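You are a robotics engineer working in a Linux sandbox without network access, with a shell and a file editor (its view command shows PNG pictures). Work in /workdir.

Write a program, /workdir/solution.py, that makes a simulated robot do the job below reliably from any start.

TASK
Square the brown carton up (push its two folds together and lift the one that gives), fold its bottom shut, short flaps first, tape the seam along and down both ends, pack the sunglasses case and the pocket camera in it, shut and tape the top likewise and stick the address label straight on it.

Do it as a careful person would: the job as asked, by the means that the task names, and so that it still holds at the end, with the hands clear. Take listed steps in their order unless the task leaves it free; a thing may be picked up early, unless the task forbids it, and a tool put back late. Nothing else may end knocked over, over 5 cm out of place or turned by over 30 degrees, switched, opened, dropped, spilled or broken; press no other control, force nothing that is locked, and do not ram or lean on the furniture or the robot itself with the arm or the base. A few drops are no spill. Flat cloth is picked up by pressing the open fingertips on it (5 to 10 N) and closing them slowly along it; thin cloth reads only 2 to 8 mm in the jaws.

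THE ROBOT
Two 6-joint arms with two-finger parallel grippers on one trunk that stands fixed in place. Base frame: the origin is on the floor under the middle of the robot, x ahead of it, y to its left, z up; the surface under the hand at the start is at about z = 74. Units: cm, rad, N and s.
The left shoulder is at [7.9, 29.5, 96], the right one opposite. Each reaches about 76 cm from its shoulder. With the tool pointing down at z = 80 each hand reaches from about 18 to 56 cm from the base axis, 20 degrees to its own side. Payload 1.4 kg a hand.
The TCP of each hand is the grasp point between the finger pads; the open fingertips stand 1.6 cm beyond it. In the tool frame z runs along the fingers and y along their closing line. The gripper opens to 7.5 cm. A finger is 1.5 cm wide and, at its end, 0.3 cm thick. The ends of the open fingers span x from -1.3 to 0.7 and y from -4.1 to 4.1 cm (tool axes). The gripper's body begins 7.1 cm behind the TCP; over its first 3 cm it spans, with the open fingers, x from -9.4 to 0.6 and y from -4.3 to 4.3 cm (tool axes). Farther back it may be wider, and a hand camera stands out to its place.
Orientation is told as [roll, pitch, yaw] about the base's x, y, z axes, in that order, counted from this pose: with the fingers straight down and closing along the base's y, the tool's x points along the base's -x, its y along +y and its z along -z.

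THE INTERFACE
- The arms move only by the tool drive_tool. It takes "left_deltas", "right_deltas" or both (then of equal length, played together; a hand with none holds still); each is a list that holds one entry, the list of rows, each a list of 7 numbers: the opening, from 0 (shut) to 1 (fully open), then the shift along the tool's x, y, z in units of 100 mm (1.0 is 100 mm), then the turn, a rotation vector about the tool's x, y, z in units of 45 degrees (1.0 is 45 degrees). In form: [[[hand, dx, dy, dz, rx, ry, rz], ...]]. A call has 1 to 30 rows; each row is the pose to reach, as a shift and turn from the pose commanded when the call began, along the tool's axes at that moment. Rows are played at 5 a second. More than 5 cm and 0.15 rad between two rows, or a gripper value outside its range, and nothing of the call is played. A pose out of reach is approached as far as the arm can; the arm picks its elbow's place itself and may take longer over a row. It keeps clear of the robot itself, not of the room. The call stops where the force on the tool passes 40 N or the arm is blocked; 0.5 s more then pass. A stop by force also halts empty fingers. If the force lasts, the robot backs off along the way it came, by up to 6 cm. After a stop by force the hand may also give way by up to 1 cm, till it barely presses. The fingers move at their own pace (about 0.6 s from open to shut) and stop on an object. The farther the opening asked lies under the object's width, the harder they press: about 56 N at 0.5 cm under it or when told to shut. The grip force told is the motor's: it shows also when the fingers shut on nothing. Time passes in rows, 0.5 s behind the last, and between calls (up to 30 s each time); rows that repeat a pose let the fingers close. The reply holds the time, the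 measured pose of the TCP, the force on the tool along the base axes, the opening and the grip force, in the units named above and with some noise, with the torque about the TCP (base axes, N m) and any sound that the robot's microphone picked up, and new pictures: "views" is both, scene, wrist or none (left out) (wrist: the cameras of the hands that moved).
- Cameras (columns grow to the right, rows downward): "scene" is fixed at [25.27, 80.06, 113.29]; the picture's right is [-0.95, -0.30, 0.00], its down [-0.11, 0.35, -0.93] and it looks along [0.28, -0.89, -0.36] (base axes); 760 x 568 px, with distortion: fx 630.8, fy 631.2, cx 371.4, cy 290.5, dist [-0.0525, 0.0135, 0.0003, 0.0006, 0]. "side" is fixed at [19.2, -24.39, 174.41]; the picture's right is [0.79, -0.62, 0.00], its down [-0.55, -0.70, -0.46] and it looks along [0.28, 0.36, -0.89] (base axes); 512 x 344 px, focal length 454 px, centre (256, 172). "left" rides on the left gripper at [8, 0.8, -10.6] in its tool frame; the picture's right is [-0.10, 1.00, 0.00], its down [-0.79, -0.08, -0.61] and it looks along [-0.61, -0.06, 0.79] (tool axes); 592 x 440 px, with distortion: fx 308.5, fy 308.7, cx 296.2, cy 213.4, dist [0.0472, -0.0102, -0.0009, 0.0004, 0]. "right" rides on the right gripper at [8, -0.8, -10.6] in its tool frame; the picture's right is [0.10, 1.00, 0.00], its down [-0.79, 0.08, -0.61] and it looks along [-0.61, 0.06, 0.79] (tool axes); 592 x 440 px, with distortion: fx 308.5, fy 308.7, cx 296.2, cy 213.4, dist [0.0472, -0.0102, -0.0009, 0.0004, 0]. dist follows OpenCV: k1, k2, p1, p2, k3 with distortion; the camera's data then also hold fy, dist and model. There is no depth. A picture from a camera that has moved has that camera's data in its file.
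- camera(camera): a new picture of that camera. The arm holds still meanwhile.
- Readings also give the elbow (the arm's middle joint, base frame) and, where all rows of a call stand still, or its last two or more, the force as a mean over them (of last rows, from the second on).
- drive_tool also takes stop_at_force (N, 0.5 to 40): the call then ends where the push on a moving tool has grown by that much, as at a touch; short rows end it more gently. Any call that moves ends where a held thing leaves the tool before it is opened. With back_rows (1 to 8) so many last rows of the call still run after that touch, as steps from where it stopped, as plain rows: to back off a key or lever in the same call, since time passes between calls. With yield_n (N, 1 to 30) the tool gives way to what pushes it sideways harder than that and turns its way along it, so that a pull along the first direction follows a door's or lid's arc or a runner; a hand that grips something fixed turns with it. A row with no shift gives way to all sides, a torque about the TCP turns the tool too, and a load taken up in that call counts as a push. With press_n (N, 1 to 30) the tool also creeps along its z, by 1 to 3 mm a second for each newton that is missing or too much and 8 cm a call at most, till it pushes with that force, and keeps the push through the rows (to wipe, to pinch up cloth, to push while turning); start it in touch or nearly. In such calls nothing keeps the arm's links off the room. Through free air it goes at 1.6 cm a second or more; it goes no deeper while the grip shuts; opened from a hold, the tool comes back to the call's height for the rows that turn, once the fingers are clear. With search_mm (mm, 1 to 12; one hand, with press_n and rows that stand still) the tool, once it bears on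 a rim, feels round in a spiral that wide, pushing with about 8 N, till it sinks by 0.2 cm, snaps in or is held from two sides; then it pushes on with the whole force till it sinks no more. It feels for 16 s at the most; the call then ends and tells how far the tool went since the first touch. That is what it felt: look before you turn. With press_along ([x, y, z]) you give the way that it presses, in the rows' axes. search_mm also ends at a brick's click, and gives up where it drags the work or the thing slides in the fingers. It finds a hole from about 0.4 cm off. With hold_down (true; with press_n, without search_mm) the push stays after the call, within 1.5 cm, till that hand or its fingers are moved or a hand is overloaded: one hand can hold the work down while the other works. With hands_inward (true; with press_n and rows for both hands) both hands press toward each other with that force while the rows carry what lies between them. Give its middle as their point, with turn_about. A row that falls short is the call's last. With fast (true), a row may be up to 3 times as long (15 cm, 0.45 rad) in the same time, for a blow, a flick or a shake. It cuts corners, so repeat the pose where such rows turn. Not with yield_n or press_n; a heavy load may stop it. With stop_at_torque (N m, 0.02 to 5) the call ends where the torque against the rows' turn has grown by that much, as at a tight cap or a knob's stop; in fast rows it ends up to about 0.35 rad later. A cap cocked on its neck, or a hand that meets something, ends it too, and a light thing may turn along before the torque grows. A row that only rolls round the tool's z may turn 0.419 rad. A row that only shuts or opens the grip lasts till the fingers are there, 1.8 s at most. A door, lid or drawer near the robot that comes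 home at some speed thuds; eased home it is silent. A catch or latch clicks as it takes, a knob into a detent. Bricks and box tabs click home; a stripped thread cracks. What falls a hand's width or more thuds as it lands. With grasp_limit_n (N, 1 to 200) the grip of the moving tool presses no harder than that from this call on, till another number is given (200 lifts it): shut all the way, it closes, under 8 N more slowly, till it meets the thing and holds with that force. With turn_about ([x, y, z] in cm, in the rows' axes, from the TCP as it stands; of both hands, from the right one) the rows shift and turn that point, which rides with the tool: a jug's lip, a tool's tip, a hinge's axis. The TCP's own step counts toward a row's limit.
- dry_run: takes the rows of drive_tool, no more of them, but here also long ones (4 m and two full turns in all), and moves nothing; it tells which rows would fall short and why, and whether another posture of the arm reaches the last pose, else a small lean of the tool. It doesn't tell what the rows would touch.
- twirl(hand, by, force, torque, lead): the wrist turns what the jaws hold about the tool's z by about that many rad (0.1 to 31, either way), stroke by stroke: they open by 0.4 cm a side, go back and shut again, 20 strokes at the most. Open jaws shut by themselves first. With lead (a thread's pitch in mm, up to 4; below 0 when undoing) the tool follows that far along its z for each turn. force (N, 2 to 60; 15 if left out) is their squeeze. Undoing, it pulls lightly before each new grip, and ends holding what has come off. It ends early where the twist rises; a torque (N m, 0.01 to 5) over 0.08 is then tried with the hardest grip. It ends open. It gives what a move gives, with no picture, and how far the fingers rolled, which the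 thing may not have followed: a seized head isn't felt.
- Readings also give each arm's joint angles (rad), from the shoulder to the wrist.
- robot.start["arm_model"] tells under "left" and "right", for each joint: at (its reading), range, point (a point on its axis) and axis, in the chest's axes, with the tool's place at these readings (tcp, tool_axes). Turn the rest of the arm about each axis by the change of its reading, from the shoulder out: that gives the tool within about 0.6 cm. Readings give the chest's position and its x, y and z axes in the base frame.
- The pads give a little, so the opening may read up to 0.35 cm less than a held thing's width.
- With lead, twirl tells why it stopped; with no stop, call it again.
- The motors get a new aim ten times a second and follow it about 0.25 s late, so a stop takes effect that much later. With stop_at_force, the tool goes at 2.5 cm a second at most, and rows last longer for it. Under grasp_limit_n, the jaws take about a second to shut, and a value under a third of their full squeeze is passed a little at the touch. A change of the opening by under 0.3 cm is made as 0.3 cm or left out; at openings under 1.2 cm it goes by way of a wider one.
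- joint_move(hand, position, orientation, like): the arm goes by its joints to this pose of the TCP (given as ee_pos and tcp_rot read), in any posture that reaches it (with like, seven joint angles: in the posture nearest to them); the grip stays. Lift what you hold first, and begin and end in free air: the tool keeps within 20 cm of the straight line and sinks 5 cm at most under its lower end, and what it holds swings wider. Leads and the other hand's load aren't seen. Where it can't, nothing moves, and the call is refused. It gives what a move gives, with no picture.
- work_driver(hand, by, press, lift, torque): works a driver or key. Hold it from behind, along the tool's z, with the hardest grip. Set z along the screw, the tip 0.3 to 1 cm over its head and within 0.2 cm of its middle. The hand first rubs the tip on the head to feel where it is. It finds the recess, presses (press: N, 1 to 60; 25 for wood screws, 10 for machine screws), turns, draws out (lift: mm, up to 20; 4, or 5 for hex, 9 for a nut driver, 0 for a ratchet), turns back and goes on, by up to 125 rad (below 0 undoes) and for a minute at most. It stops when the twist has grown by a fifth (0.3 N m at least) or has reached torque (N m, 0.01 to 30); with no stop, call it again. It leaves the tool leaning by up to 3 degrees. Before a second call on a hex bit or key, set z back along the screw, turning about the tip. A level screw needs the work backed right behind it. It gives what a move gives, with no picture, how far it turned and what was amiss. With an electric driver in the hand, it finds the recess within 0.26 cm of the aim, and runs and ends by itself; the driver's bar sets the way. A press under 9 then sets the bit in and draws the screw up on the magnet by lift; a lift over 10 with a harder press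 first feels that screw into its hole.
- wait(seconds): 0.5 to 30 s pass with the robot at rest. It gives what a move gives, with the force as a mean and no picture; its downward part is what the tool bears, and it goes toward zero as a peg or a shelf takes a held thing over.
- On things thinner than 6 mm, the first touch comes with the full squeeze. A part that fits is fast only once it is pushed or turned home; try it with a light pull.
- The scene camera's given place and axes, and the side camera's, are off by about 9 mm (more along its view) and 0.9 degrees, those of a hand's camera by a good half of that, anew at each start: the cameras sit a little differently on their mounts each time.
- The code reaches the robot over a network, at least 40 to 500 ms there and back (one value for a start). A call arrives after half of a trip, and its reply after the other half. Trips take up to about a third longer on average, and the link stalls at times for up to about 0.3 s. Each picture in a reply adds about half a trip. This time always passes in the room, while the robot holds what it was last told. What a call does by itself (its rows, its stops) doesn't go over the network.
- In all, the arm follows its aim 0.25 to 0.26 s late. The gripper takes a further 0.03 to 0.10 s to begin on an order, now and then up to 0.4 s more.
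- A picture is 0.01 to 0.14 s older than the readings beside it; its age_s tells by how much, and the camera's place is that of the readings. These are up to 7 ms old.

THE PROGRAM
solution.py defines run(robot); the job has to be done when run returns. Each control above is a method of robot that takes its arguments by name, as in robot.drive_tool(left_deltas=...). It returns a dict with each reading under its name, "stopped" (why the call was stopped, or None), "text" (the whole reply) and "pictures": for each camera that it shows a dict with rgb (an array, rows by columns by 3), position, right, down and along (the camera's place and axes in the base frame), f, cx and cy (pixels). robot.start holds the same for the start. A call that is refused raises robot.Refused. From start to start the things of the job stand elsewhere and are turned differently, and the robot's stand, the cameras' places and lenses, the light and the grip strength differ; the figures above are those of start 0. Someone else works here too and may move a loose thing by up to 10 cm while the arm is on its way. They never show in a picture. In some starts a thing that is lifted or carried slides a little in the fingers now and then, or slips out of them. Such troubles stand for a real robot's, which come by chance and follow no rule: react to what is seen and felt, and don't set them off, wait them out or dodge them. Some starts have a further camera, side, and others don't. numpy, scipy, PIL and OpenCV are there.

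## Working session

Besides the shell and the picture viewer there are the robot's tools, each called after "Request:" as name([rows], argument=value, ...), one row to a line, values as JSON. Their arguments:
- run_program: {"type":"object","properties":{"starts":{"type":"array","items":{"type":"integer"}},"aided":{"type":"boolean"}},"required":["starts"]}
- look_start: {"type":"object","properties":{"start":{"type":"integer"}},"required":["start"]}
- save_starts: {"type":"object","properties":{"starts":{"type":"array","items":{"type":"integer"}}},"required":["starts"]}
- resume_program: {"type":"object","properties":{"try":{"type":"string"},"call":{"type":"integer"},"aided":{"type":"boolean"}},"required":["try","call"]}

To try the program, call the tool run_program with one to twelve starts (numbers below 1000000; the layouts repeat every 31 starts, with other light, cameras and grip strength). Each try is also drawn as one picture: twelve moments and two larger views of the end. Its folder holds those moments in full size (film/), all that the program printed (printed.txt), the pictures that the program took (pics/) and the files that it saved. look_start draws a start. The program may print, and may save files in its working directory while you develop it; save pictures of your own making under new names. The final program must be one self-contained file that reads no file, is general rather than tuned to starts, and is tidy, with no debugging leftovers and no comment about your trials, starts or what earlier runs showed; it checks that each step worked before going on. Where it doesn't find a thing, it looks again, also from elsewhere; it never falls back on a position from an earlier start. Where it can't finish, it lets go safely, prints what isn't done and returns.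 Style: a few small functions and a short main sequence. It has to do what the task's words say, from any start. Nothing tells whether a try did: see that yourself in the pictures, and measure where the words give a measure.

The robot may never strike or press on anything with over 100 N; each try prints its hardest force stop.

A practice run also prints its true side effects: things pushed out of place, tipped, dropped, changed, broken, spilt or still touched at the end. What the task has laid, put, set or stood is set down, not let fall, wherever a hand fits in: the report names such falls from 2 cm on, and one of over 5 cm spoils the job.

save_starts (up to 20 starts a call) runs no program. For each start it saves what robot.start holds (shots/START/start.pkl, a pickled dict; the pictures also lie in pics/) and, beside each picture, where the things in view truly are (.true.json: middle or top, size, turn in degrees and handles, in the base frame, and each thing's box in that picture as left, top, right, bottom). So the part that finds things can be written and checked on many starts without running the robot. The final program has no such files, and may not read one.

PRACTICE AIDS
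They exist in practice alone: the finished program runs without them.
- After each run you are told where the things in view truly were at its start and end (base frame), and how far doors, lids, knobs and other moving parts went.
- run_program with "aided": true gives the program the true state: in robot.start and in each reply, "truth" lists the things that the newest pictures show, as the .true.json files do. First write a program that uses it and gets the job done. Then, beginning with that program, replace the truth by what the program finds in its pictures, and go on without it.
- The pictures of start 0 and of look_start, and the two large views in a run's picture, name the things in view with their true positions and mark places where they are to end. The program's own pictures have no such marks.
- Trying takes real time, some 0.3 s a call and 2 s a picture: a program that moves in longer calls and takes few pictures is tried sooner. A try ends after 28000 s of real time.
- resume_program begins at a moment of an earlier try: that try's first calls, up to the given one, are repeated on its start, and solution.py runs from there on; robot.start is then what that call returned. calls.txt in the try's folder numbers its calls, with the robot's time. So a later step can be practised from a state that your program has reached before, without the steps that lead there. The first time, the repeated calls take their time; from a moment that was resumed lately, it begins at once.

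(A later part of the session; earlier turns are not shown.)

Request:
run_program(starts=[413,444,411,407,415,420,429,434,433,404,405,406])

```text
start 413: the program ran to its end; ended at 424 s after 215 calls; force stops 0; side effects: none; picture: runs/102_start413/film.png
truly, at the start (base frame, cm): brown carton middle [53.3, 24.8, 74.2], turned -79.0 degrees; sunglasses case middle [56.9, -15.1, 77.1], turned -179.0 degrees; brown carton inside top [48.9, 24.0, 81.3], turned -79.0 degrees; pocket camera middle [56.8, -6.8, 76.9], turned -179.0 degrees; address label middle [57.1, -26.9, 82.7], turned -179.0 degrees; brown carton left bottom flap middle [44.6, 26.3, 74.8], turned to 0.0 degrees (shut 90.0, open 0.0); brown carton front bottom flap middle [44.8, 23.2, 74.2], turned to 0.0 degrees (shut 90.0, open 0.0); brown carton back bottom flap middle [47.4, 9.5, 75.1], turned to 0.0 degrees (shut 90.0, open 0.0); label feeder middle [57.2, -29.5, 78.9], turned -179.0 degrees; brown carton right bottom flap middle [48.3, 6.6, 74.4], turned to -0.0 degrees (shut 90.0, open 0.0); brown carton left wall middle [52.7, 27.8, 74.8], turned to 2.0 degrees (shut 90.0, open 0.0); brown carton back wall middle [55.8, 11.1, 75.1], turned to 178.0 degrees (shut 90.0, open 0.0); brown carton right wall middle [56.4, 8.1, 74.4], turned to 2.0 degrees (shut 90.0, open 0.0); lost property board middle [57.0, -19.6, 74.6], turned -179.0 degrees; brown carton left top flap middle [60.8, 29.3, 74.8], turned to 0.0 degrees (shut 90.0, open 0.0)
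truly, at the end (base frame, cm): brown carton middle [62.4, 23.2, 74.3], turned -45.0 degrees; sunglasses case middle [56.9, -15.1, 77.1], turned -179.0 degrees; brown carton inside top [59.1, 19.9, 81.4], turned -45.0 degrees; pocket camera middle [56.8, -6.8, 76.9], turned -179.0 degrees; address label middle [57.1, -26.9, 82.7], turned -179.0 degrees; brown carton left bottom flap middle [49.0, 24.7, 81.3], turned to -1.5 degrees (shut 90.0, open 0.0); brown carton back bottom flap middle [55.7, 17.2, 88.3], turned to 1.5 degrees (shut 90.0, open 0.0); brown carton left wall middle [54.9, 30.4, 81.5], turned to 91.9 degrees (shut 90.0, open 0.0); brown carton back wall middle [61.8, 23.3, 88.7], turned to 88.1 degrees (shut 90.0, open 0.0)
truly, parts that move: brown carton left bottom flap turns from 90 (shut) to 0 (open) degrees: 0 at the start, -1.5 to 0 on the way, -1.5 at the end; brown carton front bottom flap turns from 90 (shut) to 0 (open) degrees: 0 at the start, 0 to 2.5 on the way, 1.8 at the end; brown carton back bottom flap turns from 90 (shut) to 0 (open) degrees: 0 at the start, 0 to 9.8 on the way, 1.5 at the end; brown carton right bottom flap turns from 90 (shut) to 0 (open) degrees: -0 at the start, -0 to -0 on the way, -0 at the end; brown carton left wall turns from 90 (shut) to 0 (open) degrees: 2 at the start, 2 to 135 on the way, 91.9 at the end; brown carton back wall turns from 90 (shut) to 0 (open) degrees: 178 at the start, 45 to 178 on the way, 88.1 at the end; brown carton right wall turns from 90 (shut) to 0 (open) degrees: 2 at the start, 2 to 135 on the way, 91.9 at the end; brown carton left top flap turns from 90 (shut) to 0 (open) degrees: 0 at the start, 0 to 1.3 on the way, 1.1 at the end
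stand_up: the flap is not in the jaws
stand_up: the flap is not in the jaws
stand_up: the flap is not in the jaws
stand_up: the flap is not in the jaws
stand_up: the flap is not in the jaws
stand_up: the flap is not in the jaws
Not done: shut bottom, tape bottom, fill carton, shut top, tape top, stick label

start 444: the program ran to its end; ended at 1814 s after 1002 calls; force stops 0; side effects: none; picture: runs/102_start444/film.png
truly, at the start (base frame, cm): sunglasses case middle [56.9, -15.1, 77.1], turned -179.0 degrees; brown carton inside top [48.9, 24.0, 81.3], turned -79.0 degrees; pocket camera middle [56.8, -6.8, 76.9], turned -179.0 degrees; address label middle [57.1, -26.9, 82.7], turned -179.0 degrees; brown carton left bottom flap middle [44.6, 26.3, 74.8], turned to 0.0 degrees (shut 90.0, open 0.0); brown carton front bottom flap middle [44.8, 23.2, 74.2], turned to 0.0 degrees (shut 90.0, open 0.0); brown carton back bottom flap middle [47.4, 9.5, 75.1], turned to 0.0 degrees (shut 90.0, open 0.0); brown carton left wall middle [52.7, 27.8, 74.8], turned to 2.0 degrees (shut 90.0, open 0.0); brown carton right bottom flap middle [48.3, 6.6, 74.4], turned to -0.0 degrees (shut 90.0, open 0.0); brown carton back wall middle [55.8, 11.1, 75.1], turned to 178.0 degrees (shut 90.0, open 0.0); brown carton right wall middle [56.4, 8.1, 74.4], turned to 2.0 degrees (shut 90.0, open 0.0); brown carton left top flap middle [60.8, 29.3, 74.8], turned to 0.0 degrees (shut 90.0, open 0.0); brown carton front top flap middle [61.8, 26.4, 74.2], turned to 0.0 degrees (shut 90.0, open 0.0); blue tape gun middle [54.6, 46.2, 78.1], turned 0.0 degrees; label feeder middle [57.2, -29.5, 78.9], turned -179.0 degrees; tape gun board middle [55.2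, 46.1, 74.6], turned -90.0 degrees
truly, at the end (base frame, cm): brown carton middle [49.6, 3.4, 79.2], turned -135.0 degrees; sunglasses case middle [40.8, 10.3, 76.6], turned 44.0 degrees; brown carton inside top [44.5, 8.5, 74.8], turned -135.0 degrees; pocket camera middle [47.3, 5.8, 76.4], turned 45.0 degrees; address label middle [45.5, 6.5, 84.5], turned -51.0 degrees; brown carton back top flap middle [41.9, 11.0, 84.3], turned to 90.2 degrees (shut 90.0, open 0.0); brown carton right top flap middle [39.8, 3.8, 83.9], turned to 90.0 degrees (shut 90.0, open 0.0); brown carton back wall middle [39.3, 13.5, 79.2], turned to 90.4 degrees (shut 90.0, open 0.0); brown carton front top flap middle [47.0, 5.9, 84.3], turned to 90.3 degrees (shut 90.0, open 0.0); brown carton right wall middle [37.2, 1.3, 79.2], turned to 89.6 degrees (shut 90.0, open 0.0); brown carton left top flap middle [49.1, 13.1, 83.9], turned to 90.0 degrees (shut 90.0, open 0.0); brown carton back bottom flap middle [41.9, 11.0, 74.2], turned to 90.0 degrees (shut 90.0, open 0.0); brown carton left wall middle [51.6, 15.7, 79.2], turned to 89.6 degrees (shut 90.0, open 0.0); brown carton left bottom flap middle [49.1, 13.1, 74.5], turned to 89.7 degrees (shut 90.0, open 0.0); brown carton front bottom flap middle [47.0, 5.9, 74.2], turned to 90.0 degrees (shut 90.0, open 0.0)
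truly, parts that move: brown carton left bottom flap turns from 90 (shut) to 0 (open) degrees: 0 at the start, 0 to 146.8 on the way, 89.7 at the end; brown carton front bottom flap turns from 90 (shut) to 0 (open) degrees: 0 at the start, -0.3 to 90.4 on the way, 90 at the end; brown carton back bottom flap turns from 90 (shut) to 0 (open) degrees: 0 at the start, -13.3 to 90.3 on the way, 90 at the end; brown carton left wall turns from 90 (shut) to 0 (open) degrees: 2 at the start, 2 to 135 on the way, 89.6 at the end; brown carton right bottom flap turns from 90 (shut) to 0 (open) degrees: -0 at the start, -0 to 147.6 on the way, 89.7 at the end; brown carton back wall turns from 90 (shut) to 0 (open) degrees: 178 at the start, 45 to 178 on the way, 90.4 at the end; brown carton right wall turns from 90 (shut) to 0 (open) degrees: 2 at the start, 2 to 135 on the way, 89.6 at the end; brown carton left top flap turns from 90 (shut) to 0 (open) degrees: 0 at the start, 0 to 138.3 on the way, 90 at the end
The carton is packed, taped and labelled.

start 411: the program ran to its end; ended at 1697 s after 1006 calls; force stops 2, the hardest at 87 N; side effects: none; picture: runs/102_start411/film.png
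truly, at the start (base frame, cm): brown carton middle [53.0, 26.6, 74.2], turned -109.0 degrees; sunglasses case middle [49.9, -12.1, 77.1], turned -88.0 degrees; brown carton inside top [48.8, 28.0, 81.3], turned -109.0 degrees; pocket camera middle [41.6, -12.4, 76.9], turned -88.0 degrees; address label middle [61.7, -11.8, 82.7], turned -88.0 degrees; brown carton back bottom flap middle [40.3, 16.1, 75.1], turned to 0.0 degrees (shut 90.0, open 0.0); brown carton back wall middle [48.5, 13.3, 75.1], turned to 178.0 degrees (shut 90.0, open 0.0); brown carton front bottom flap middle [44.8, 29.3, 74.2], turned to 0.0 degrees (shut 90.0, open 0.0); brown carton left bottom flap middle [46.2, 32.1, 74.8], turned to 0.0 degrees (shut 90.0, open 0.0); brown carton right top flap middle [55.4, 7.8, 74.4], turned to -0.0 degrees (shut 90.0, open 0.0); brown carton back top flap middle [56.7, 10.6, 75.1], turned to 0.0 degrees (shut 90.0, open 0.0); brown carton left wall middle [54.0, 29.4, 74.8], turned to 2.0 degrees (shut 90.0, open 0.0); brown carton front top flap middle [61.2, 23.8, 74.2], turned to 0.0 degrees (shut 90.0, open 0.0); brown carton left top flap middle [61.8, 26.8, 74.8], turned to 0.0 degrees (shut 90.0, open 0.0)
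truly, at the end (base frame, cm): brown carton middle [49.5, 6.3, 79.2], turned -135.0 degrees; sunglasses case middle [42.8, 14.3, 76.6], turned 40.0 degrees; brown carton inside top [44.4, 11.3, 74.8], turned -135.0 degrees; pocket camera middle [47.5, 9.5, 76.4], turned 50.0 degrees; address label middle [45.7, 9.8, 84.5], turned -45.0 degrees; brown carton back top flap middle [41.8, 13.8, 84.3], turned to 90.2 degrees (shut 90.0, open 0.0); brown carton right top flap middle [39.7, 6.6, 83.9], turned to 90.0 degrees (shut 90.0, open 0.0); brown carton back wall middle [39.2, 16.4, 79.2], turned to 90.4 degrees (shut 90.0, open 0.0); brown carton right wall middle [37.1, 4.1, 79.2], turned to 89.6 degrees (shut 90.0, open 0.0); brown carton front top flap middle [46.9, 8.8, 84.3], turned to 90.3 degrees (shut 90.0, open 0.0); brown carton left top flap middle [49.0, 16.0, 83.9], turned to 90.0 degrees (shut 90.0, open 0.0); brown carton back bottom flap middle [41.8, 13.8, 74.2], turned to 90.0 degrees (shut 90.0, open 0.0); brown carton left wall middle [51.5, 18.5, 79.2], turned to 89.6 degrees (shut 90.0, open 0.0); brown carton front bottom flap middle [46.9, 8.8, 74.2], turned to 90.0 degrees (shut 90.0, open 0.0); brown carton left bottom flap middle [49.0, 16.0, 74.5], turned to 89.7 degrees (shut 90.0, open 0.0)
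truly, parts that move: brown carton back bottom flap turns from 90 (shut) to 0 (open) degrees: 0 at the start, -12.7 to 90.3 on the way, 90 at the end; brown carton back wall turns from 90 (shut) to 0 (open) degrees: 178 at the start, 45 to 178 on the way, 90.4 at the end; brown carton front bottom flap turns from 90 (shut) to 0 (open) degrees: 0 at the start, -0.5 to 90.3 on the way, 90 at the end; brown carton left bottom flap turns from 90 (shut) to 0 (open) degrees: 0 at the start, 0 to 146.6 on the way, 89.7 at the end; brown carton right top flap turns from 90 (shut) to 0 (open) degrees: -0 at the start, -0 to 138.3 on the way, 90 at the end; brown carton back top flap turns from 90 (shut) to 0 (open) degrees: 0 at the start, -1.7 to 90.3 on the way, 90.2 at the end; brown carton left wall turns from 90 (shut) to 0 (open) degrees: 2 at the start, 2 to 135 on the way, 89.6 at the end; brown carton front top flap turns from 90 (shut) to 0 (open) degrees: 0 at the start, -3.3 to 90.3 on the way, 90.3 at the end
square_up: stopped in row 8 (left hand): the force on the tool passed its limit at 87 N (the readings are from after the stop); the commanded pose is now the measured one
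square_up: stopped in row 6 (right hand): the force on the tool passed its limit at 40 N (the readings are from after the stop); the commanded pose is now the measured one
The carton is packed, taped and labelled.

start 407: the program ran to its end; ended at 1537 s after 961 calls; force stops 1, the hardest at 40 N; side effects: none; picture: runs/102_start407/film.png
truly, at the start (base frame, cm): brown carton middle [48.3, 29.8, 74.2], turned -84.0 degrees; sunglasses case middle [47.9, -11.4, 77.1], turned -92.0 degrees; brown carton inside top [43.9, 29.4, 81.3], turned -84.0 degrees; pocket camera middle [39.6, -11.0, 76.9], turned -92.0 degrees; address label middle [59.7, -11.9, 82.7], turned -92.0 degrees; brown carton left bottom flap middle [39.8, 32.0, 74.8], turned to 0.0 degrees (shut 90.0, open 0.0); brown carton front bottom flap middle [39.7, 28.9, 74.2], turned to 0.0 degrees (shut 90.0, open 0.0); brown carton back bottom flap middle [41.2, 15.0, 75.1], turned to 0.0 degrees (shut 90.0, open 0.0); brown carton right bottom flap middle [41.9, 12.1, 74.4], turned to -0.0 degrees (shut 90.0, open 0.0); brown carton left wall middle [48.0, 32.8, 74.8], turned to 2.0 degrees (shut 90.0, open 0.0); brown carton back wall middle [49.8, 15.9, 75.1], turned to 178.0 degrees (shut 90.0, open 0.0); brown carton right wall middle [50.1, 12.9, 74.4], turned to 2.0 degrees (shut 90.0, open 0.0); brown carton left top flap middle [56.2, 33.7, 74.8], turned to 0.0 degrees (shut 90.0, open 0.0); brown carton front top flap middle [56.9, 30.8, 74.2], turned to 0.0 degrees (shut 90.0, open 0.0); brown carton back top flap middle [58.4, 16.8, 75.1], turned to 0.0 degrees (shut 90.0, open 0.0); brown carton right top flap middle [58.3, 13.8, 74.4], turned to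 -0.0 degrees (shut 90.0, open 0.0)
truly, at the end (base frame, cm): brown carton middle [44.2, 8.9, 79.2], turned -134.0 degrees; sunglasses case middle [36.8, 17.1, 76.6], turned 48.0 degrees; brown carton inside top [39.1, 13.9, 74.8], turned -134.0 degrees; pocket camera middle [42.9, 12.5, 76.3], turned 45.0 degrees; address label middle [40.3, 12.1, 84.5], turned -43.0 degrees; brown carton back top flap middle [36.4, 16.3, 84.3], turned to 90.2 degrees (shut 90.0, open 0.0); brown carton right top flap middle [34.4, 9.1, 83.9], turned to 90.0 degrees (shut 90.0, open 0.0); brown carton front top flap middle [41.6, 11.3, 84.3], turned to 90.3 degrees (shut 90.0, open 0.0); brown carton back wall middle [33.9, 18.8, 79.2], turned to 90.4 degrees (shut 90.0, open 0.0); brown carton right wall middle [31.9, 6.6, 79.2], turned to 89.6 degrees (shut 90.0, open 0.0); brown carton left top flap middle [43.7, 18.6, 83.9], turned to 90.0 degrees (shut 90.0, open 0.0); brown carton back bottom flap middle [36.4, 16.3, 74.2], turned to 90.0 degrees (shut 90.0, open 0.0); brown carton left wall middle [46.1, 21.1, 79.2], turned to 89.6 degrees (shut 90.0, open 0.0); brown carton front bottom flap middle [41.6, 11.3, 74.2], turned to 90.0 degrees (shut 90.0, open 0.0); brown carton left bottom flap middle [43.7, 18.6, 74.5], turned to 89.7 degrees (shut 90.0, open 0.0)
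truly, parts that move: brown carton left bottom flap turns from 90 (shut) to 0 (open) degrees: 0 at the start, 0 to 146.7 on the way, 89.7 at the end; brown carton front bottom flap turns from 90 (shut) to 0 (open) degrees: 0 at the start, -0.4 to 90.4 on the way, 90 at the end; brown carton back bottom flap turns from 90 (shut) to 0 (open) degrees: 0 at the start, -7.8 to 90.3 on the way, 90 at the end; brown carton right bottom flap turns from 90 (shut) to 0 (open) degrees: -0 at the start, -0.1 to 148.8 on the way, 89.7 at the end; brown carton left wall turns from 90 (shut) to 0 (open) degrees: 2 at the start, 2 to 135 on the way, 89.6 at the end; brown carton back wall turns from 90 (shut) to 0 (open) degrees: 178 at the start, 45 to 178 on the way, 90.4 at the end; brown carton right wall turns from 90 (shut) to 0 (open) degrees: 2 at the start, 2 to 135 on the way, 89.6 at the end; brown carton left top flap turns from 90 (shut) to 0 (open) degrees: 0 at the start, 0 to 138.2 on the way, 90 at the end
square_up: stopped in row 7 (right hand): the force on the tool passed its limit at 40 N (the readings are from after the stop); the commanded pose is now the measured one
The carton is packed, taped and labelled.

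start 415: the program ran to its end; ended at 1636 s after 965 calls; force stops 0; side effects: none; picture: runs/102_start415/film.png
truly, at the start (base frame, cm): brown carton middle [51.9, 21.2, 74.2], turned -88.0 degrees; sunglasses case middle [44.8, -17.8, 77.1], turned -118.0 degrees; brown carton inside top [47.4, 21.0, 81.3], turned -88.0 degrees; pocket camera middle [37.5, -13.9, 76.9], turned -118.0 degrees; address label middle [55.3, -23.3, 82.7], turned -118.0 degrees; brown carton left bottom flap middle [43.5, 23.9, 74.8], turned to 0.0 degrees (shut 90.0, open 0.0); brown carton front bottom flap middle [43.3, 20.9, 74.2], turned to 0.0 degrees (shut 90.0, open 0.0); brown carton back bottom flap middle [43.8, 6.9, 75.1], turned to 0.0 degrees (shut 90.0, open 0.0); brown carton left wall middle [51.8, 24.2, 74.8], turned to 2.0 degrees (shut 90.0, open 0.0); brown carton right bottom flap middle [44.3, 3.9, 74.4], turned to -0.0 degrees (shut 90.0, open 0.0); brown carton back wall middle [52.4, 7.2, 75.1], turned to 178.0 degrees (shut 90.0, open 0.0); brown carton right wall middle [52.6, 4.2, 74.4], turned to 2.0 degrees (shut 90.0, open 0.0); brown carton left top flap middle [60.0, 24.5, 74.8], turned to 0.0 degrees (shut 90.0, open 0.0); brown carton front top flap middle [60.5, 21.5, 74.2], turned to 0.0 degrees (shut 90.0, open 0.0); brown carton back top flap middle [61.1, 7.6, 75.1], turned to 0.0 degrees (shut 90.0, open 0.0); brown carton right top flap middle [60.8, 4.5, 74.4], turned to -0.0 degrees (shut 90.0, open 0.0)
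truly, at the end (base frame, cm): brown carton middle [45.2, 5.2, 79.2], turned -132.0 degrees; sunglasses case middle [37.0, 12.7, 76.6], turned 50.0 degrees; brown carton inside top [39.9, 10.0, 74.8], turned -132.0 degrees; pocket camera middle [42.6, 7.3, 76.4], turned 50.0 degrees; address label middle [41.4, 8.3, 84.5], turned -40.0 degrees; brown carton back top flap middle [37.2, 12.4, 84.3], turned to 90.2 degrees (shut 90.0, open 0.0); brown carton right top flap middle [35.4, 5.1, 83.9], turned to 90.0 degrees (shut 90.0, open 0.0); brown carton back wall middle [34.5, 14.8, 79.2], turned to 90.2 degrees (shut 90.0, open 0.0); brown carton front top flap middle [42.6, 7.6, 84.3], turned to 90.3 degrees (shut 90.0, open 0.0); brown carton left top flap middle [44.3, 14.9, 83.9], turned to 90.0 degrees (shut 90.0, open 0.0); brown carton right wall middle [33.1, 2.4, 79.2], turned to 89.8 degrees (shut 90.0, open 0.0); brown carton back bottom flap middle [37.2, 12.4, 74.2], turned to 90.0 degrees (shut 90.0, open 0.0); brown carton left wall middle [46.7, 17.6, 79.2], turned to 89.8 degrees (shut 90.0, open 0.0); brown carton left bottom flap middle [44.3, 14.9, 74.5], turned to 89.7 degrees (shut 90.0, open 0.0); brown carton front bottom flap middle [42.6, 7.6, 74.2], turned to 90.0 degrees (shut 90.0, open 0.0); lost property board middle [48.8, -19.9, 74.6], turned -118.0 degrees
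truly, parts that move: brown carton left bottom flap turns from 90 (shut) to 0 (open) degrees: 0 at the start, 0 to 147.4 on the way, 89.7 at the end; brown carton front bottom flap turns from 90 (shut) to 0 (open) degrees: 0 at the start, 0 to 90.4 on the way, 90 at the end; brown carton back bottom flap turns from 90 (shut) to 0 (open) degrees: 0 at the start, -5.6 to 90.3 on the way, 90 at the end; brown carton left wall turns from 90 (shut) to 0 (open) degrees: 2 at the start, 2 to 135 on the way, 89.8 at the end; brown carton right bottom flap turns from 90 (shut) to 0 (open) degrees: -0 at the start, -0 to 147.7 on the way, 89.7 at the end; brown carton back wall turns from 90 (shut) to 0 (open) degrees: 178 at the start, 45 to 178 on the way, 90.2 at the end; brown carton right wall turns from 90 (shut) to 0 (open) degrees: 2 at the start, 2 to 135 on the way, 89.8 at the end; brown carton left top flap turns from 90 (shut) to 0 (open) degrees: 0 at the start, 0 to 138.2 on the way, 90 at the end
The carton is packed, taped and labelled.

start 420: the program ran to its end; ended at 1700 s after 956 calls; force stops 0; side effects: none; picture: runs/102_start420/film.png
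truly, at the start (base frame, cm): sunglasses case middle [41.4, -28.2, 77.1], turned -28.0 degrees; brown carton inside top [45.1, 20.5, 81.3], turned -92.0 degrees; pocket camera middle [37.5, -35.5, 76.9], turned -28.0 degrees; address label middle [46.9, -17.8, 82.7], turned -28.0 degrees; label feeder middle [48.1, -15.5, 78.9], turned -28.0 degrees; brown carton back bottom flap middle [40.5, 6.6, 75.1], turned to 0.0 degrees (shut 90.0, open 0.0); brown carton front bottom flap middle [40.9, 20.6, 74.2], turned to 0.0 degrees (shut 90.0, open 0.0); brown carton right bottom flap middle [40.8, 3.6, 74.4], turned to -0.0 degrees (shut 90.0, open 0.0); brown carton left bottom flap middle [41.4, 23.6, 74.8], turned to 0.0 degrees (shut 90.0, open 0.0); lost property board middle [43.5, -24.2, 74.6], turned -28.0 degrees; brown carton back wall middle [49.1, 6.4, 75.1], turned to 178.0 degrees (shut 90.0, open 0.0); brown carton right wall middle [49.0, 3.3, 74.4], turned to 2.0 degrees (shut 90.0, open 0.0); brown carton left wall middle [49.6, 23.4, 74.8], turned to 2.0 degrees (shut 90.0, open 0.0); brown carton back top flap middle [57.7, 6.1, 75.1], turned to 0.0 degrees (shut 90.0, open 0.0); brown carton right top flap middle [57.3, 3.1, 74.4], turned to -0.0 degrees (shut 90.0, open 0.0); brown carton front top flap middle [58.2, 20.1, 74.2], turned to 0.0 degrees (shut 90.0, open 0.0)
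truly, at the end (base frame, cm): brown carton middle [44.4, -0.8, 79.2], turned -133.0 degrees; sunglasses case middle [37.1, 7.8, 76.6], turned -134.0 degrees; brown carton inside top [39.2, 4.1, 74.8], turned -133.0 degrees; pocket camera middle [42.7, 2.8, 76.4], turned -136.0 degrees; address label middle [40.3, 2.8, 84.5], turned -43.0 degrees; brown carton back top flap middle [36.5, 6.6, 84.3], turned to 90.2 degrees (shut 90.0, open 0.0); brown carton right top flap middle [34.6, -0.7, 83.9], turned to 89.9 degrees (shut 90.0, open 0.0); brown carton back wall middle [33.9, 9.1, 79.2], turned to 90.3 degrees (shut 90.0, open 0.0); brown carton left top flap middle [43.7, 8.9, 83.9], turned to 89.9 degrees (shut 90.0, open 0.0); brown carton right wall middle [32.1, -3.3, 79.2], turned to 89.7 degrees (shut 90.0, open 0.0); brown carton front top flap middle [41.8, 1.7, 84.3], turned to 90.3 degrees (shut 90.0, open 0.0); brown carton left wall middle [46.2, 11.5, 79.2], turned to 89.7 degrees (shut 90.0, open 0.0); brown carton back bottom flap middle [36.5, 6.6, 74.2], turned to 90.0 degrees (shut 90.0, open 0.0); label feeder middle [48.1, -15.5, 78.9], turned -28.0 degrees; lost property board middle [43.5, -24.2, 74.6], turned -28.0 degrees; brown carton left bottom flap middle [43.7, 8.9, 74.5], turned to 89.7 degrees (shut 90.0, open 0.0)
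truly, parts that move: brown carton back bottom flap turns from 90 (shut) to 0 (open) degrees: 0 at the start, -24.7 to 90.3 on the way, 90 at the end; brown carton front bottom flap turns from 90 (shut) to 0 (open) degrees: 0 at the start, 0 to 90.4 on the way, 90 at the end; brown carton right bottom flap turns from 90 (shut) to 0 (open) degrees: -0 at the start, -0 to 148.3 on the way, 89.7 at the end; brown carton left bottom flap turns from 90 (shut) to 0 (open) degrees: 0 at the start, 0 to 147.5 on the way, 89.7 at the end; brown carton back wall turns from 90 (shut) to 0 (open) degrees: 178 at the start, 45 to 178 on the way, 90.3 at the end; brown carton right wall turns from 90 (shut) to 0 (open) degrees: 2 at the start, 2 to 135 on the way, 89.7 at the end; brown carton left wall turns from 90 (shut) to 0 (open) degrees: 2 at the start, 2 to 135 on the way, 89.7 at the end; brown carton back top flap turns from 90 (shut) to 0 (open) degrees: 0 at the start, -0.6 to 90.3 on the way, 90.2 at the end
The carton is packed, taped and labelled.

start 429: the program ran to its end; ended at 1607 s after 977 calls; force stops 0; side effects: none; picture: runs/102_start429/film.png
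truly, at the start (base frame, cm): brown carton middle [41.0, 21.0, 74.2], turned -94.0 degrees; sunglasses case middle [39.4, -20.2, 77.1], turned -151.0 degrees; brown carton inside top [36.5, 21.3, 81.3], turned -94.0 degrees; pocket camera middle [35.5, -12.9, 76.9], turned -151.0 degrees; address label middle [45.0, -30.6, 82.7], turned -151.0 degrees; brown carton back bottom flap middle [31.4, 7.7, 75.1], turned to 0.0 degrees (shut 90.0, open 0.0); brown carton right bottom flap middle [31.6, 4.6, 74.4], turned to -0.0 degrees (shut 90.0, open 0.0); brown carton front bottom flap middle [32.3, 21.6, 74.2], turned to 0.0 degrees (shut 90.0, open 0.0); brown carton back wall middle [40.0, 7.1, 75.1], turned to 178.0 degrees (shut 90.0, open 0.0); brown carton left bottom flap middle [32.9, 24.6, 74.8], turned to 0.0 degrees (shut 90.0, open 0.0); brown carton right wall middle [39.8, 4.0, 74.4], turned to 2.0 degrees (shut 90.0, open 0.0); brown carton left wall middle [41.2, 24.0, 74.8], turned to 2.0 degrees (shut 90.0, open 0.0); lost property board middle [41.6, -24.2, 74.6], turned -151.0 degrees; brown carton back top flap middle [48.6, 6.5, 75.1], turned to 0.0 degrees (shut 90.0, open 0.0); brown carton right top flap middle [48.0, 3.5, 74.4], turned to -0.0 degrees (shut 90.0, open 0.0); brown carton front top flap middle [49.6, 20.5, 74.2], turned to 0.0 degrees (shut 90.0, open 0.0)
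truly, at the end (base frame, cm): brown carton middle [43.9, 3.1, 79.2], turned -132.0 degrees; sunglasses case middle [35.4, 10.8, 76.6], turned 48.0 degrees; brown carton inside top [38.5, 7.9, 74.8], turned -132.0 degrees; pocket camera middle [42.0, 6.8, 76.4], turned 47.0 degrees; address label middle [40.4, 5.8, 84.5], turned -43.0 degrees; brown carton back top flap middle [35.8, 10.3, 84.3], turned to 90.2 degrees (shut 90.0, open 0.0); brown carton right top flap middle [34.0, 3.0, 83.9], turned to 90.0 degrees (shut 90.0, open 0.0); brown carton back wall middle [33.1, 12.7, 79.2], turned to 90.4 degrees (shut 90.0, open 0.0); brown carton left top flap middle [42.9, 12.8, 83.9], turned to 90.0 degrees (shut 90.0, open 0.0); brown carton front top flap middle [41.2, 5.5, 84.3], turned to 90.3 degrees (shut 90.0, open 0.0); brown carton right wall middle [31.7, 0.3, 79.2], turned to 89.6 degrees (shut 90.0, open 0.0); brown carton back bottom flap middle [35.8, 10.3, 74.2], turned to 90.0 degrees (shut 90.0, open 0.0); brown carton left wall middle [45.3, 15.5, 79.2], turned to 89.6 degrees (shut 90.0, open 0.0); lost property board middle [41.6, -24.2, 74.6], turned -151.0 degrees; brown carton left bottom flap middle [42.9, 12.8, 74.5], turned to 89.7 degrees (shut 90.0, open 0.0); brown carton front bottom flap middle [41.2, 5.5, 74.2], turned to 90.0 degrees (shut 90.0, open 0.0)
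truly, parts that move: brown carton back bottom flap turns from 90 (shut) to 0 (open) degrees: 0 at the start, -11.2 to 90.3 on the way, 90 at the end; brown carton right bottom flap turns from 90 (shut) to 0 (open) degrees: -0 at the start, -0.1 to 149.4 on the way, 89.7 at the end; brown carton front bottom flap turns from 90 (shut) to 0 (open) degrees: 0 at the start, 0 to 90.4 on the way, 90 at the end; brown carton back wall turns from 90 (shut) to 0 (open) degrees: 178 at the start, 45 to 178 on the way, 90.4 at the end; brown carton left bottom flap turns from 90 (shut) to 0 (open) degrees: 0 at the start, 0 to 147.7 on the way, 89.7 at the end; brown carton right wall turns from 90 (shut) to 0 (open) degrees: 2 at the start, 2 to 135 on the way, 89.6 at the end; brown carton left wall turns from 90 (shut) to 0 (open) degrees: 2 at the start, 2 to 135 on the way, 89.6 at the end; brown carton back top flap turns from 90 (shut) to 0 (open) degrees: 0 at the start, -3.2 to 90.3 on the way, 90.2 at the end
The carton is packed, taped and labelled.

start 434: the program ran to its end; ended at 2051 s after 1022 calls; force stops 0; side effects: none; picture: runs/102_start434/film.png
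truly, at the start (base frame, cm): brown carton middle [47.4, 25.4, 74.2], turned -90.0 degrees; sunglasses case middle [64.2, -14.2, 77.1], turned 96.0 degrees; brown carton inside top [42.9, 25.4, 81.3], turned -90.0 degrees; pocket camera middle [72.4, -13.3, 76.9], turned 96.0 degrees; address label middle [52.4, -15.5, 82.7], turned 96.0 degrees; brown carton back bottom flap middle [38.7, 11.4, 75.1], turned to 0.0 degrees (shut 90.0, open 0.0); brown carton front bottom flap middle [38.7, 25.4, 74.2], turned to 0.0 degrees (shut 90.0, open 0.0); brown carton left bottom flap middle [39.1, 28.4, 74.8], turned to 0.0 degrees (shut 90.0, open 0.0); brown carton right bottom flap middle [39.1, 8.4, 74.4], turned to -0.0 degrees (shut 90.0, open 0.0); brown carton back wall middle [47.4, 11.4, 75.1], turned to 178.0 degrees (shut 90.0, open 0.0); brown carton left wall middle [47.4, 28.4, 74.8], turned to 2.0 degrees (shut 90.0, open 0.0); label feeder middle [49.9, -15.8, 78.9], turned 96.0 degrees; brown carton back top flap middle [56.0, 11.4, 75.1], turned to 0.0 degrees (shut 90.0, open 0.0); brown carton left top flap middle [55.6, 28.4, 74.8], turned to 0.0 degrees (shut 90.0, open 0.0); brown carton front top flap middle [56.0, 25.4, 74.2], turned to 0.0 degrees (shut 90.0, open 0.0); brown carton right top flap middle [55.6, 8.4, 74.4], turned to -0.0 degrees (shut 90.0, open 0.0)
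truly, at the end (base frame, cm): brown carton middle [51.1, 14.5, 79.2], turned -77.0 degrees; sunglasses case middle [40.4, 12.7, 76.6], turned 103.0 degrees; brown carton inside top [44.1, 12.9, 74.8], turned -77.0 degrees; pocket camera middle [46.9, 17.6, 76.4], turned 103.0 degrees; address label middle [40.2, 12.3, 84.5], turned 17.0 degrees; brown carton back top flap middle [40.6, 12.0, 84.3], turned to 90.2 degrees (shut 90.0, open 0.0); brown carton left top flap middle [42.7, 19.3, 83.9], turned to 89.9 degrees (shut 90.0, open 0.0); brown carton back wall middle [37.1, 11.3, 79.2], turned to 90.4 degrees (shut 90.0, open 0.0); brown carton front top flap middle [47.6, 13.7, 84.3], turned to 90.2 degrees (shut 90.0, open 0.0); brown carton right top flap middle [45.5, 6.4, 83.9], turned to 89.9 degrees (shut 90.0, open 0.0); brown carton left wall middle [41.8, 22.8, 79.2], turned to 89.6 degrees (shut 90.0, open 0.0); brown carton back bottom flap middle [40.6, 12.0, 74.2], turned to 90.0 degrees (shut 90.0, open 0.0); brown carton left bottom flap middle [42.7, 19.3, 74.5], turned to 89.7 degrees (shut 90.0, open 0.0); label feeder middle [49.9, -15.8, 78.9], turned 96.0 degrees; brown carton right wall middle [46.3, 2.9, 79.2], turned to 89.6 degrees (shut 90.0, open 0.0); brown carton front bottom flap middle [47.6, 13.7, 74.2], turned to 90.0 degrees (shut 90.0, open 0.0)
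truly, parts that move: brown carton back bottom flap turns from 90 (shut) to 0 (open) degrees: 0 at the start, -5.8 to 90.3 on the way, 90 at the end; brown carton front bottom flap turns from 90 (shut) to 0 (open) degrees: 0 at the start, -0.1 to 90.3 on the way, 90 at the end; brown carton left bottom flap turns from 90 (shut) to 0 (open) degrees: 0 at the start, 0 to 147.1 on the way, 89.7 at the end; brown carton right bottom flap turns from 90 (shut) to 0 (open) degrees: -0 at the start, -0 to 147.6 on the way, 89.7 at the end; brown carton back wall turns from 90 (shut) to 0 (open) degrees: 178 at the start, 45 to 178 on the way, 90.4 at the end; brown carton left wall turns from 90 (shut) to 0 (open) degrees: 2 at the start, 2 to 135 on the way, 89.6 at the end; brown carton back top flap turns from 90 (shut) to 0 (open) degrees: 0 at the start, -1.1 to 90.3 on the way, 90.2 at the end; brown carton left top flap turns from 90 (shut) to 0 (open) degrees: 0 at the start, 0 to 138.2 on the way, 89.9 at the end
The carton is packed, taped and labelled.

start 433: the program ran to its end; ended at 1477 s after 943 calls; force stops 0; side effects: none; picture: runs/102_start433/film.png
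truly, at the start (base frame, cm): brown carton middle [51.9, 10.0, 74.2], turned -95.0 degrees; sunglasses case middle [55.3, -28.4, 77.1], turned -88.0 degrees; brown carton inside top [47.5, 10.5, 81.3], turned -95.0 degrees; pocket camera middle [47.0, -28.7, 76.9], turned -88.0 degrees; address label middle [67.1, -28.0, 82.7], turned -88.0 degrees; brown carton front bottom flap middle [43.3, 10.9, 74.2], turned to 0.0 degrees (shut 90.0, open 0.0); brown carton back bottom flap middle [42.0, -3.1, 75.1], turned to 0.0 degrees (shut 90.0, open 0.0); brown carton left bottom flap middle [44.0, 13.8, 74.8], turned to 0.0 degrees (shut 90.0, open 0.0); brown carton right bottom flap middle [42.1, -6.1, 74.4], turned to -0.0 degrees (shut 90.0, open 0.0); brown carton back wall middle [50.6, -3.9, 75.1], turned to 178.0 degrees (shut 90.0, open 0.0); brown carton left wall middle [52.2, 13.0, 74.8], turned to 2.0 degrees (shut 90.0, open 0.0); brown carton right wall middle [50.3, -6.9, 74.4], turned to 2.0 degrees (shut 90.0, open 0.0); brown carton left top flap middle [60.4, 12.3, 74.8], turned to 0.0 degrees (shut 90.0, open 0.0); brown carton front top flap middle [60.5, 9.2, 74.2], turned to 0.0 degrees (shut 90.0, open 0.0); brown carton back top flap middle [59.2, -4.7, 75.1], turned to 0.0 degrees (shut 90.0, open 0.0); blue tape gun middle [52.0, 30.4, 78.1], turned -1.0 degrees
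truly, at the end (base frame, cm): brown carton middle [51.2, -4.9, 79.2], turned -137.0 degrees; sunglasses case middle [44.1, 3.6, 76.6], turned 44.0 degrees; brown carton inside top [46.3, 0.3, 74.8], turned -137.0 degrees; pocket camera middle [49.3, -1.8, 76.4], turned 41.0 degrees; address label middle [47.9, -1.7, 84.5], turned -46.0 degrees; brown carton right top flap middle [41.5, -4.2, 83.9], turned to 90.0 degrees (shut 90.0, open 0.0); brown carton right wall middle [38.9, -6.7, 79.2], turned to 89.6 degrees (shut 90.0, open 0.0); brown carton back top flap middle [43.8, 2.9, 84.3], turned to 90.2 degrees (shut 90.0, open 0.0); brown carton back wall middle [41.4, 5.5, 79.2], turned to 90.4 degrees (shut 90.0, open 0.0); brown carton front top flap middle [48.8, -2.3, 84.3], turned to 90.3 degrees (shut 90.0, open 0.0); brown carton left top flap middle [51.2, 4.8, 83.9], turned to 90.0 degrees (shut 90.0, open 0.0); brown carton back bottom flap middle [43.8, 2.9, 74.2], turned to 90.0 degrees (shut 90.0, open 0.0); brown carton left wall middle [53.7, 7.2, 79.2], turned to 89.6 degrees (shut 90.0, open 0.0)
truly, parts that move: brown carton front bottom flap turns from 90 (shut) to 0 (open) degrees: 0 at the start, -0.2 to 90.3 on the way, 90 at the end; brown carton back bottom flap turns from 90 (shut) to 0 (open) degrees: 0 at the start, -12.3 to 90.3 on the way, 90 at the end; brown carton left bottom flap turns from 90 (shut) to 0 (open) degrees: 0 at the start, 0 to 147.2 on the way, 89.7 at the end; brown carton right bottom flap turns from 90 (shut) to 0 (open) degrees: -0 at the start, -0 to 147.5 on the way, 89.7 at the end; brown carton back wall turns from 90 (shut) to 0 (open) degrees: 178 at the start, 45 to 178 on the way, 90.4 at the end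; brown carton left wall turns from 90 (shut) to 0 (open) degrees: 2 at the start, 2 to 135 on the way, 89.6 at the end; brown carton right wall turns from 90 (shut) to 0 (open) degrees: 2 at the start, 2 to 135 on the way, 89.6 at the end; brown carton left top flap turns from 90 (shut) to 0 (open) degrees: 0 at the start, 0 to 138.2 on the way, 90 at the end
The carton is packed, taped and labelled.

start 404: the program ran to its end; ended at 1885 s after 991 calls; force stops 0; side effects: none; picture: runs/102_start404/film.png
truly, at the start (base frame, cm): brown carton middle [46.2, 15.2, 74.2], turned -83.0 degrees; sunglasses case middle [37.5, -25.2, 77.1], turned -98.0 degrees; brown carton inside top [41.8, 14.7, 81.3], turned -83.0 degrees; pocket camera middle [29.3, -24.1, 76.9], turned -98.0 degrees; address label middle [49.2, -26.8, 82.7], turned -98.0 degrees; brown carton front bottom flap middle [37.7, 14.2, 74.2], turned to 0.0 degrees (shut 90.0, open 0.0); brown carton left bottom flap middle [37.7, 17.2, 74.8], turned to 0.0 degrees (shut 90.0, open 0.0); brown carton back bottom flap middle [39.4, 0.3, 75.1], turned to 0.0 degrees (shut 90.0, open 0.0); brown carton left wall middle [45.9, 18.2, 74.8], turned to 2.0 degrees (shut 90.0, open 0.0); brown carton right bottom flap middle [40.1, -2.6, 74.4], turned to -0.0 degrees (shut 90.0, open 0.0); brown carton back wall middle [47.9, 1.3, 75.1], turned to 178.0 degrees (shut 90.0, open 0.0); lost property board middle [42.0, -25.8, 74.6], turned -98.0 degrees; blue tape gun middle [36.9, 35.3, 78.1], turned 0.0 degrees; brown carton left top flap middle [54.1, 19.2, 74.8], turned to 0.0 degrees (shut 90.0, open 0.0); brown carton front top flap middle [54.8, 16.3, 74.2], turned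 to 0.0 degrees (shut 90.0, open 0.0); label feeder middle [51.8, -27.1, 78.9], turned -98.0 degrees
truly, at the end (base frame, cm): brown carton middle [44.6, -4.6, 79.2], turned -132.0 degrees; sunglasses case middle [37.2, 3.7, 76.6], turned 48.0 degrees; brown carton inside top [39.3, 0.2, 74.8], turned -132.0 degrees; pocket camera middle [42.8, -1.4, 76.4], turned 47.0 degrees; address label middle [40.7, -1.5, 84.5], turned -41.0 degrees; brown carton right top flap middle [34.8, -4.7, 83.9], turned to 90.0 degrees (shut 90.0, open 0.0); brown carton back top flap middle [36.6, 2.6, 84.3], turned to 90.2 degrees (shut 90.0, open 0.0); brown carton right wall middle [32.5, -7.4, 79.2], turned to 89.7 degrees (shut 90.0, open 0.0); brown carton back wall middle [33.9, 5.0, 79.2], turned to 90.3 degrees (shut 90.0, open 0.0); brown carton front top flap middle [42.0, -2.2, 84.3], turned to 90.3 degrees (shut 90.0, open 0.0); brown carton left top flap middle [43.7, 5.1, 83.9], turned to 90.0 degrees (shut 90.0, open 0.0); brown carton left wall middle [46.1, 7.8, 79.2], turned to 89.7 degrees (shut 90.0, open 0.0); brown carton back bottom flap middle [36.6, 2.6, 74.2], turned to 90.0 degrees (shut 90.0, open 0.0); blue tape gun middle [36.4, 35.4, 78.1], turned -1.0 degrees; lost property board middle [42.0, -25.8, 74.6], turned -98.0 degrees; brown carton left bottom flap middle [43.7, 5.1, 74.5], turned to 89.7 degrees (shut 90.0, open 0.0)
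truly, parts that move: brown carton front bottom flap turns from 90 (shut) to 0 (open) degrees: 0 at the start, -0.1 to 90.4 on the way, 90 at the end; brown carton left bottom flap turns from 90 (shut) to 0 (open) degrees: 0 at the start, 0 to 146.3 on the way, 89.7 at the end; brown carton back bottom flap turns from 90 (shut) to 0 (open) degrees: 0 at the start, -12.4 to 90.3 on the way, 90 at the end; brown carton left wall turns from 90 (shut) to 0 (open) degrees: 2 at the start, 2 to 135 on the way, 89.7 at the end; brown carton right bottom flap turns from 90 (shut) to 0 (open) degrees: -0 at the start, -0 to 148 on the way, 89.7 at the end; brown carton back wall turns from 90 (shut) to 0 (open) degrees: 178 at the start, 45 to 178 on the way, 90.3 at the end; brown carton left top flap turns from 90 (shut) to 0 (open) degrees: 0 at the start, 0 to 138.2 on the way, 90 at the end; brown carton front top flap turns from 90 (shut) to 0 (open) degrees: 0 at the start, -3.3 to 90.3 on the way, 90.3 at the end
The carton is packed, taped and labelled.

start 405: the program ran to its end; ended at 1646 s after 1012 calls; force stops 0; side effects: none; picture: runs/102_start405/film.png
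truly, at the start (base frame, cm): brown carton middle [42.5, 11.4, 74.2], turned -72.0 degrees; sunglasses case middle [41.4, -30.4, 77.1], turned -97.0 degrees; brown carton inside top [38.2, 10.0, 81.3], turned -72.0 degrees; pocket camera middle [33.2, -29.4, 76.9], turned -97.0 degrees; address label middle [53.2, -31.9, 82.7], turned -97.0 degrees; brown carton left bottom flap middle [33.7, 11.7, 74.8], turned to 0.0 degrees (shut 90.0, open 0.0); brown carton front bottom flap middle [34.3, 8.7, 74.2], turned to 0.0 degrees (shut 90.0, open 0.0); brown carton back bottom flap middle [38.7, -4.6, 75.1], turned to 0.0 degrees (shut 90.0, open 0.0); brown carton left wall middle [41.5, 14.3, 74.8], turned to 2.0 degrees (shut 90.0, open 0.0); brown carton right bottom flap middle [40.0, -7.3, 74.4], turned to -0.0 degrees (shut 90.0, open 0.0); brown carton back wall middle [46.9, -1.9, 75.1], turned to 178.0 degrees (shut 90.0, open 0.0); brown carton right wall middle [47.8, -4.8, 74.4], turned to 2.0 degrees (shut 90.0, open 0.0); brown carton left top flap middle [49.4, 16.8, 74.8], turned to 0.0 degrees (shut 90.0, open 0.0); brown carton front top flap middle [50.7, 14.1, 74.2], turned to 0.0 degrees (shut 90.0, open 0.0); brown carton back top flap middle [55.1, 0.8, 75.1], turned to 0.0 degrees (shut 90.0, open 0.0); brown carton right top flap middle [55.6, -2.2, 74.4], turned to -0.0 degrees (shut 90.0, open 0.0)
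truly, at the end (base frame, cm): brown carton middle [44.6, -5.1, 79.2], turned -132.0 degrees; sunglasses case middle [35.1, 1.1, 76.6], turned 49.0 degrees; brown carton inside top [39.2, -0.3, 74.8], turned -132.0 degrees; pocket camera middle [42.3, -2.2, 76.4], turned 48.0 degrees; address label middle [40.6, -2.3, 84.5], turned -40.0 degrees; brown carton right top flap middle [34.7, -5.3, 83.9], turned to 90.0 degrees (shut 90.0, open 0.0); brown carton back top flap middle [36.4, 2.0, 84.3], turned to 90.2 degrees (shut 90.0, open 0.0); brown carton right wall middle [32.3, -7.9, 79.2], turned to 89.2 degrees (shut 90.0, open 0.0); brown carton back wall middle [33.8, 4.4, 79.2], turned to 90.8 degrees (shut 90.0, open 0.0); brown carton front top flap middle [41.9, -2.7, 84.3], turned to 90.3 degrees (shut 90.0, open 0.0); brown carton left top flap middle [43.6, 4.5, 83.9], turned to 90.1 degrees (shut 90.0, open 0.0); brown carton left wall middle [46.0, 7.2, 79.2], turned to 89.2 degrees (shut 90.0, open 0.0); brown carton back bottom flap middle [36.4, 2.0, 74.2], turned to 90.0 degrees (shut 90.0, open 0.0); brown carton left bottom flap middle [43.6, 4.5, 74.5], turned to 89.7 degrees (shut 90.0, open 0.0); brown carton front bottom flap middle [41.9, -2.7, 74.2], turned to 90.0 degrees (shut 90.0, open 0.0); blue tape gun middle [44.7, 32.9, 78.1], turned -4.0 degrees
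truly, parts that move: brown carton left bottom flap turns from 90 (shut) to 0 (open) degrees: 0 at the start, 0 to 147.6 on the way, 89.7 at the end; brown carton front bottom flap turns from 90 (shut) to 0 (open) degrees: 0 at the start, 0 to 90.4 on the way, 90 at the end; brown carton back bottom flap turns from 90 (shut) to 0 (open) degrees: 0 at the start, -5 to 90.3 on the way, 90 at the end; brown carton left wall turns from 90 (shut) to 0 (open) degrees: 2 at the start, 2 to 135 on the way, 89.2 at the end; brown carton right bottom flap turns from 90 (shut) to 0 (open) degrees: -0 at the start, -0 to 148.5 on the way, 89.7 at the end; brown carton back wall turns from 90 (shut) to 0 (open) degrees: 178 at the start, 45 to 178 on the way, 90.8 at the end; brown carton right wall turns from 90 (shut) to 0 (open) degrees: 2 at the start, 2 to 135 on the way, 89.2 at the end; brown carton left top flap turns from 90 (shut) to 0 (open) degrees: 0 at the start, 0 to 148.6 on the way, 90.1 at the end
pack_case: stopped in row 6 (right hand): the held thing left the tool; the commanded pose is now the measured one
The carton is packed, taped and labelled.

start 406: the program ran to its end; ended at 1483 s after 950 calls; force stops 0; side effects: none; picture: runs/102_start406/film.png
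truly, at the start (base frame, cm): brown carton middle [42.8, 20.1, 74.2], turned -99.0 degrees; sunglasses case middle [43.6, -20.8, 77.1], turned -95.0 degrees; brown carton inside top [38.4, 20.8, 81.3], turned -99.0 degrees; pocket camera middle [35.3, -20.1, 76.9], turned -95.0 degrees; address label middle [55.4, -21.7, 82.7], turned -95.0 degrees; brown carton front bottom flap middle [34.3, 21.4, 74.2], turned to 0.0 degrees (shut 90.0, open 0.0); brown carton back bottom flap middle [32.2, 7.6, 75.1], turned to 0.0 degrees (shut 90.0, open 0.0); brown carton left bottom flap middle [35.1, 24.3, 74.8], turned to 0.0 degrees (shut 90.0, open 0.0); brown carton right bottom flap middle [32.1, 4.5, 74.4], turned to -0.0 degrees (shut 90.0, open 0.0); brown carton back wall middle [40.7, 6.3, 75.1], turned to 178.0 degrees (shut 90.0, open 0.0); brown carton left wall middle [43.3, 23.1, 74.8], turned to 2.0 degrees (shut 90.0, open 0.0); brown carton left top flap middle [51.4, 21.8, 74.8], turned to 0.0 degrees (shut 90.0, open 0.0); brown carton front top flap middle [51.3, 18.8, 74.2], turned to 0.0 degrees (shut 90.0, open 0.0); brown carton back top flap middle [49.2, 5.0, 75.1], turned to 0.0 degrees (shut 90.0, open 0.0); brown carton right top flap middle [48.4, 2.1, 74.4], turned to -0.0 degrees (shut 90.0, open 0.0); blue tape gun middle [45.5, 41.0, 78.1], turned 0.0 degrees
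truly, at the end (base frame, cm): brown carton middle [42.7, -1.6, 79.2], turned -132.0 degrees; sunglasses case middle [34.9, 6.5, 76.6], turned 48.0 degrees; brown carton inside top [37.3, 3.2, 74.8], turned -132.0 degrees; pocket camera middle [40.7, 1.9, 76.4], turned 47.0 degrees; address label middle [39.0, 1.2, 84.5], turned -41.0 degrees; brown carton back top flap middle [34.6, 5.5, 84.3], turned to 90.2 degrees (shut 90.0, open 0.0); brown carton right top flap middle [32.9, -1.8, 83.9], turned to 90.0 degrees (shut 90.0, open 0.0); brown carton back wall middle [32.0, 7.9, 79.2], turned to 90.4 degrees (shut 90.0, open 0.0); brown carton left top flap middle [41.8, 8.1, 83.9], turned to 90.0 degrees (shut 90.0, open 0.0); brown carton right wall middle [30.5, -4.4, 79.2], turned to 89.6 degrees (shut 90.0, open 0.0); brown carton front top flap middle [40.0, 0.8, 84.3], turned to 90.3 degrees (shut 90.0, open 0.0); brown carton left wall middle [44.1, 10.7, 79.2], turned to 89.6 degrees (shut 90.0, open 0.0); brown carton back bottom flap middle [34.6, 5.5, 74.2], turned to 90.0 degrees (shut 90.0, open 0.0); brown carton left bottom flap middle [41.8, 8.1, 74.5], turned to 89.7 degrees (shut 90.0, open 0.0); brown carton front bottom flap middle [40.0, 0.8, 74.2], turned to 90.0 degrees (shut 90.0, open 0.0); lost property board middle [48.1, -21.1, 74.6], turned -95.0 degrees
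truly, parts that move: brown carton front bottom flap turns from 90 (shut) to 0 (open) degrees: 0 at the start, 0 to 90.4 on the way, 90 at the end; brown carton back bottom flap turns from 90 (shut) to 0 (open) degrees: 0 at the start, -6.5 to 90.3 on the way, 90 at the end; brown carton left bottom flap turns from 90 (shut) to 0 (open) degrees: 0 at the start, 0 to 147.6 on the way, 89.7 at the end; brown carton right bottom flap turns from 90 (shut) to 0 (open) degrees: -0 at the start, -0 to 147.7 on the way, 89.7 at the end; brown carton back wall turns from 90 (shut) to 0 (open) degrees: 178 at the start, 45 to 178 on the way, 90.4 at the end; brown carton left wall turns from 90 (shut) to 0 (open) degrees: 2 at the start, 2 to 135 on the way, 89.6 at the end; brown carton left top flap turns from 90 (shut) to 0 (open) degrees: 0 at the start, 0 to 138.2 on the way, 90 at the end; brown carton front top flap turns from 90 (shut) to 0 (open) degrees: 0 at the start, -2.4 to 90.3 on the way, 90.3 at the end
The carton is packed, taped and labelled.
```

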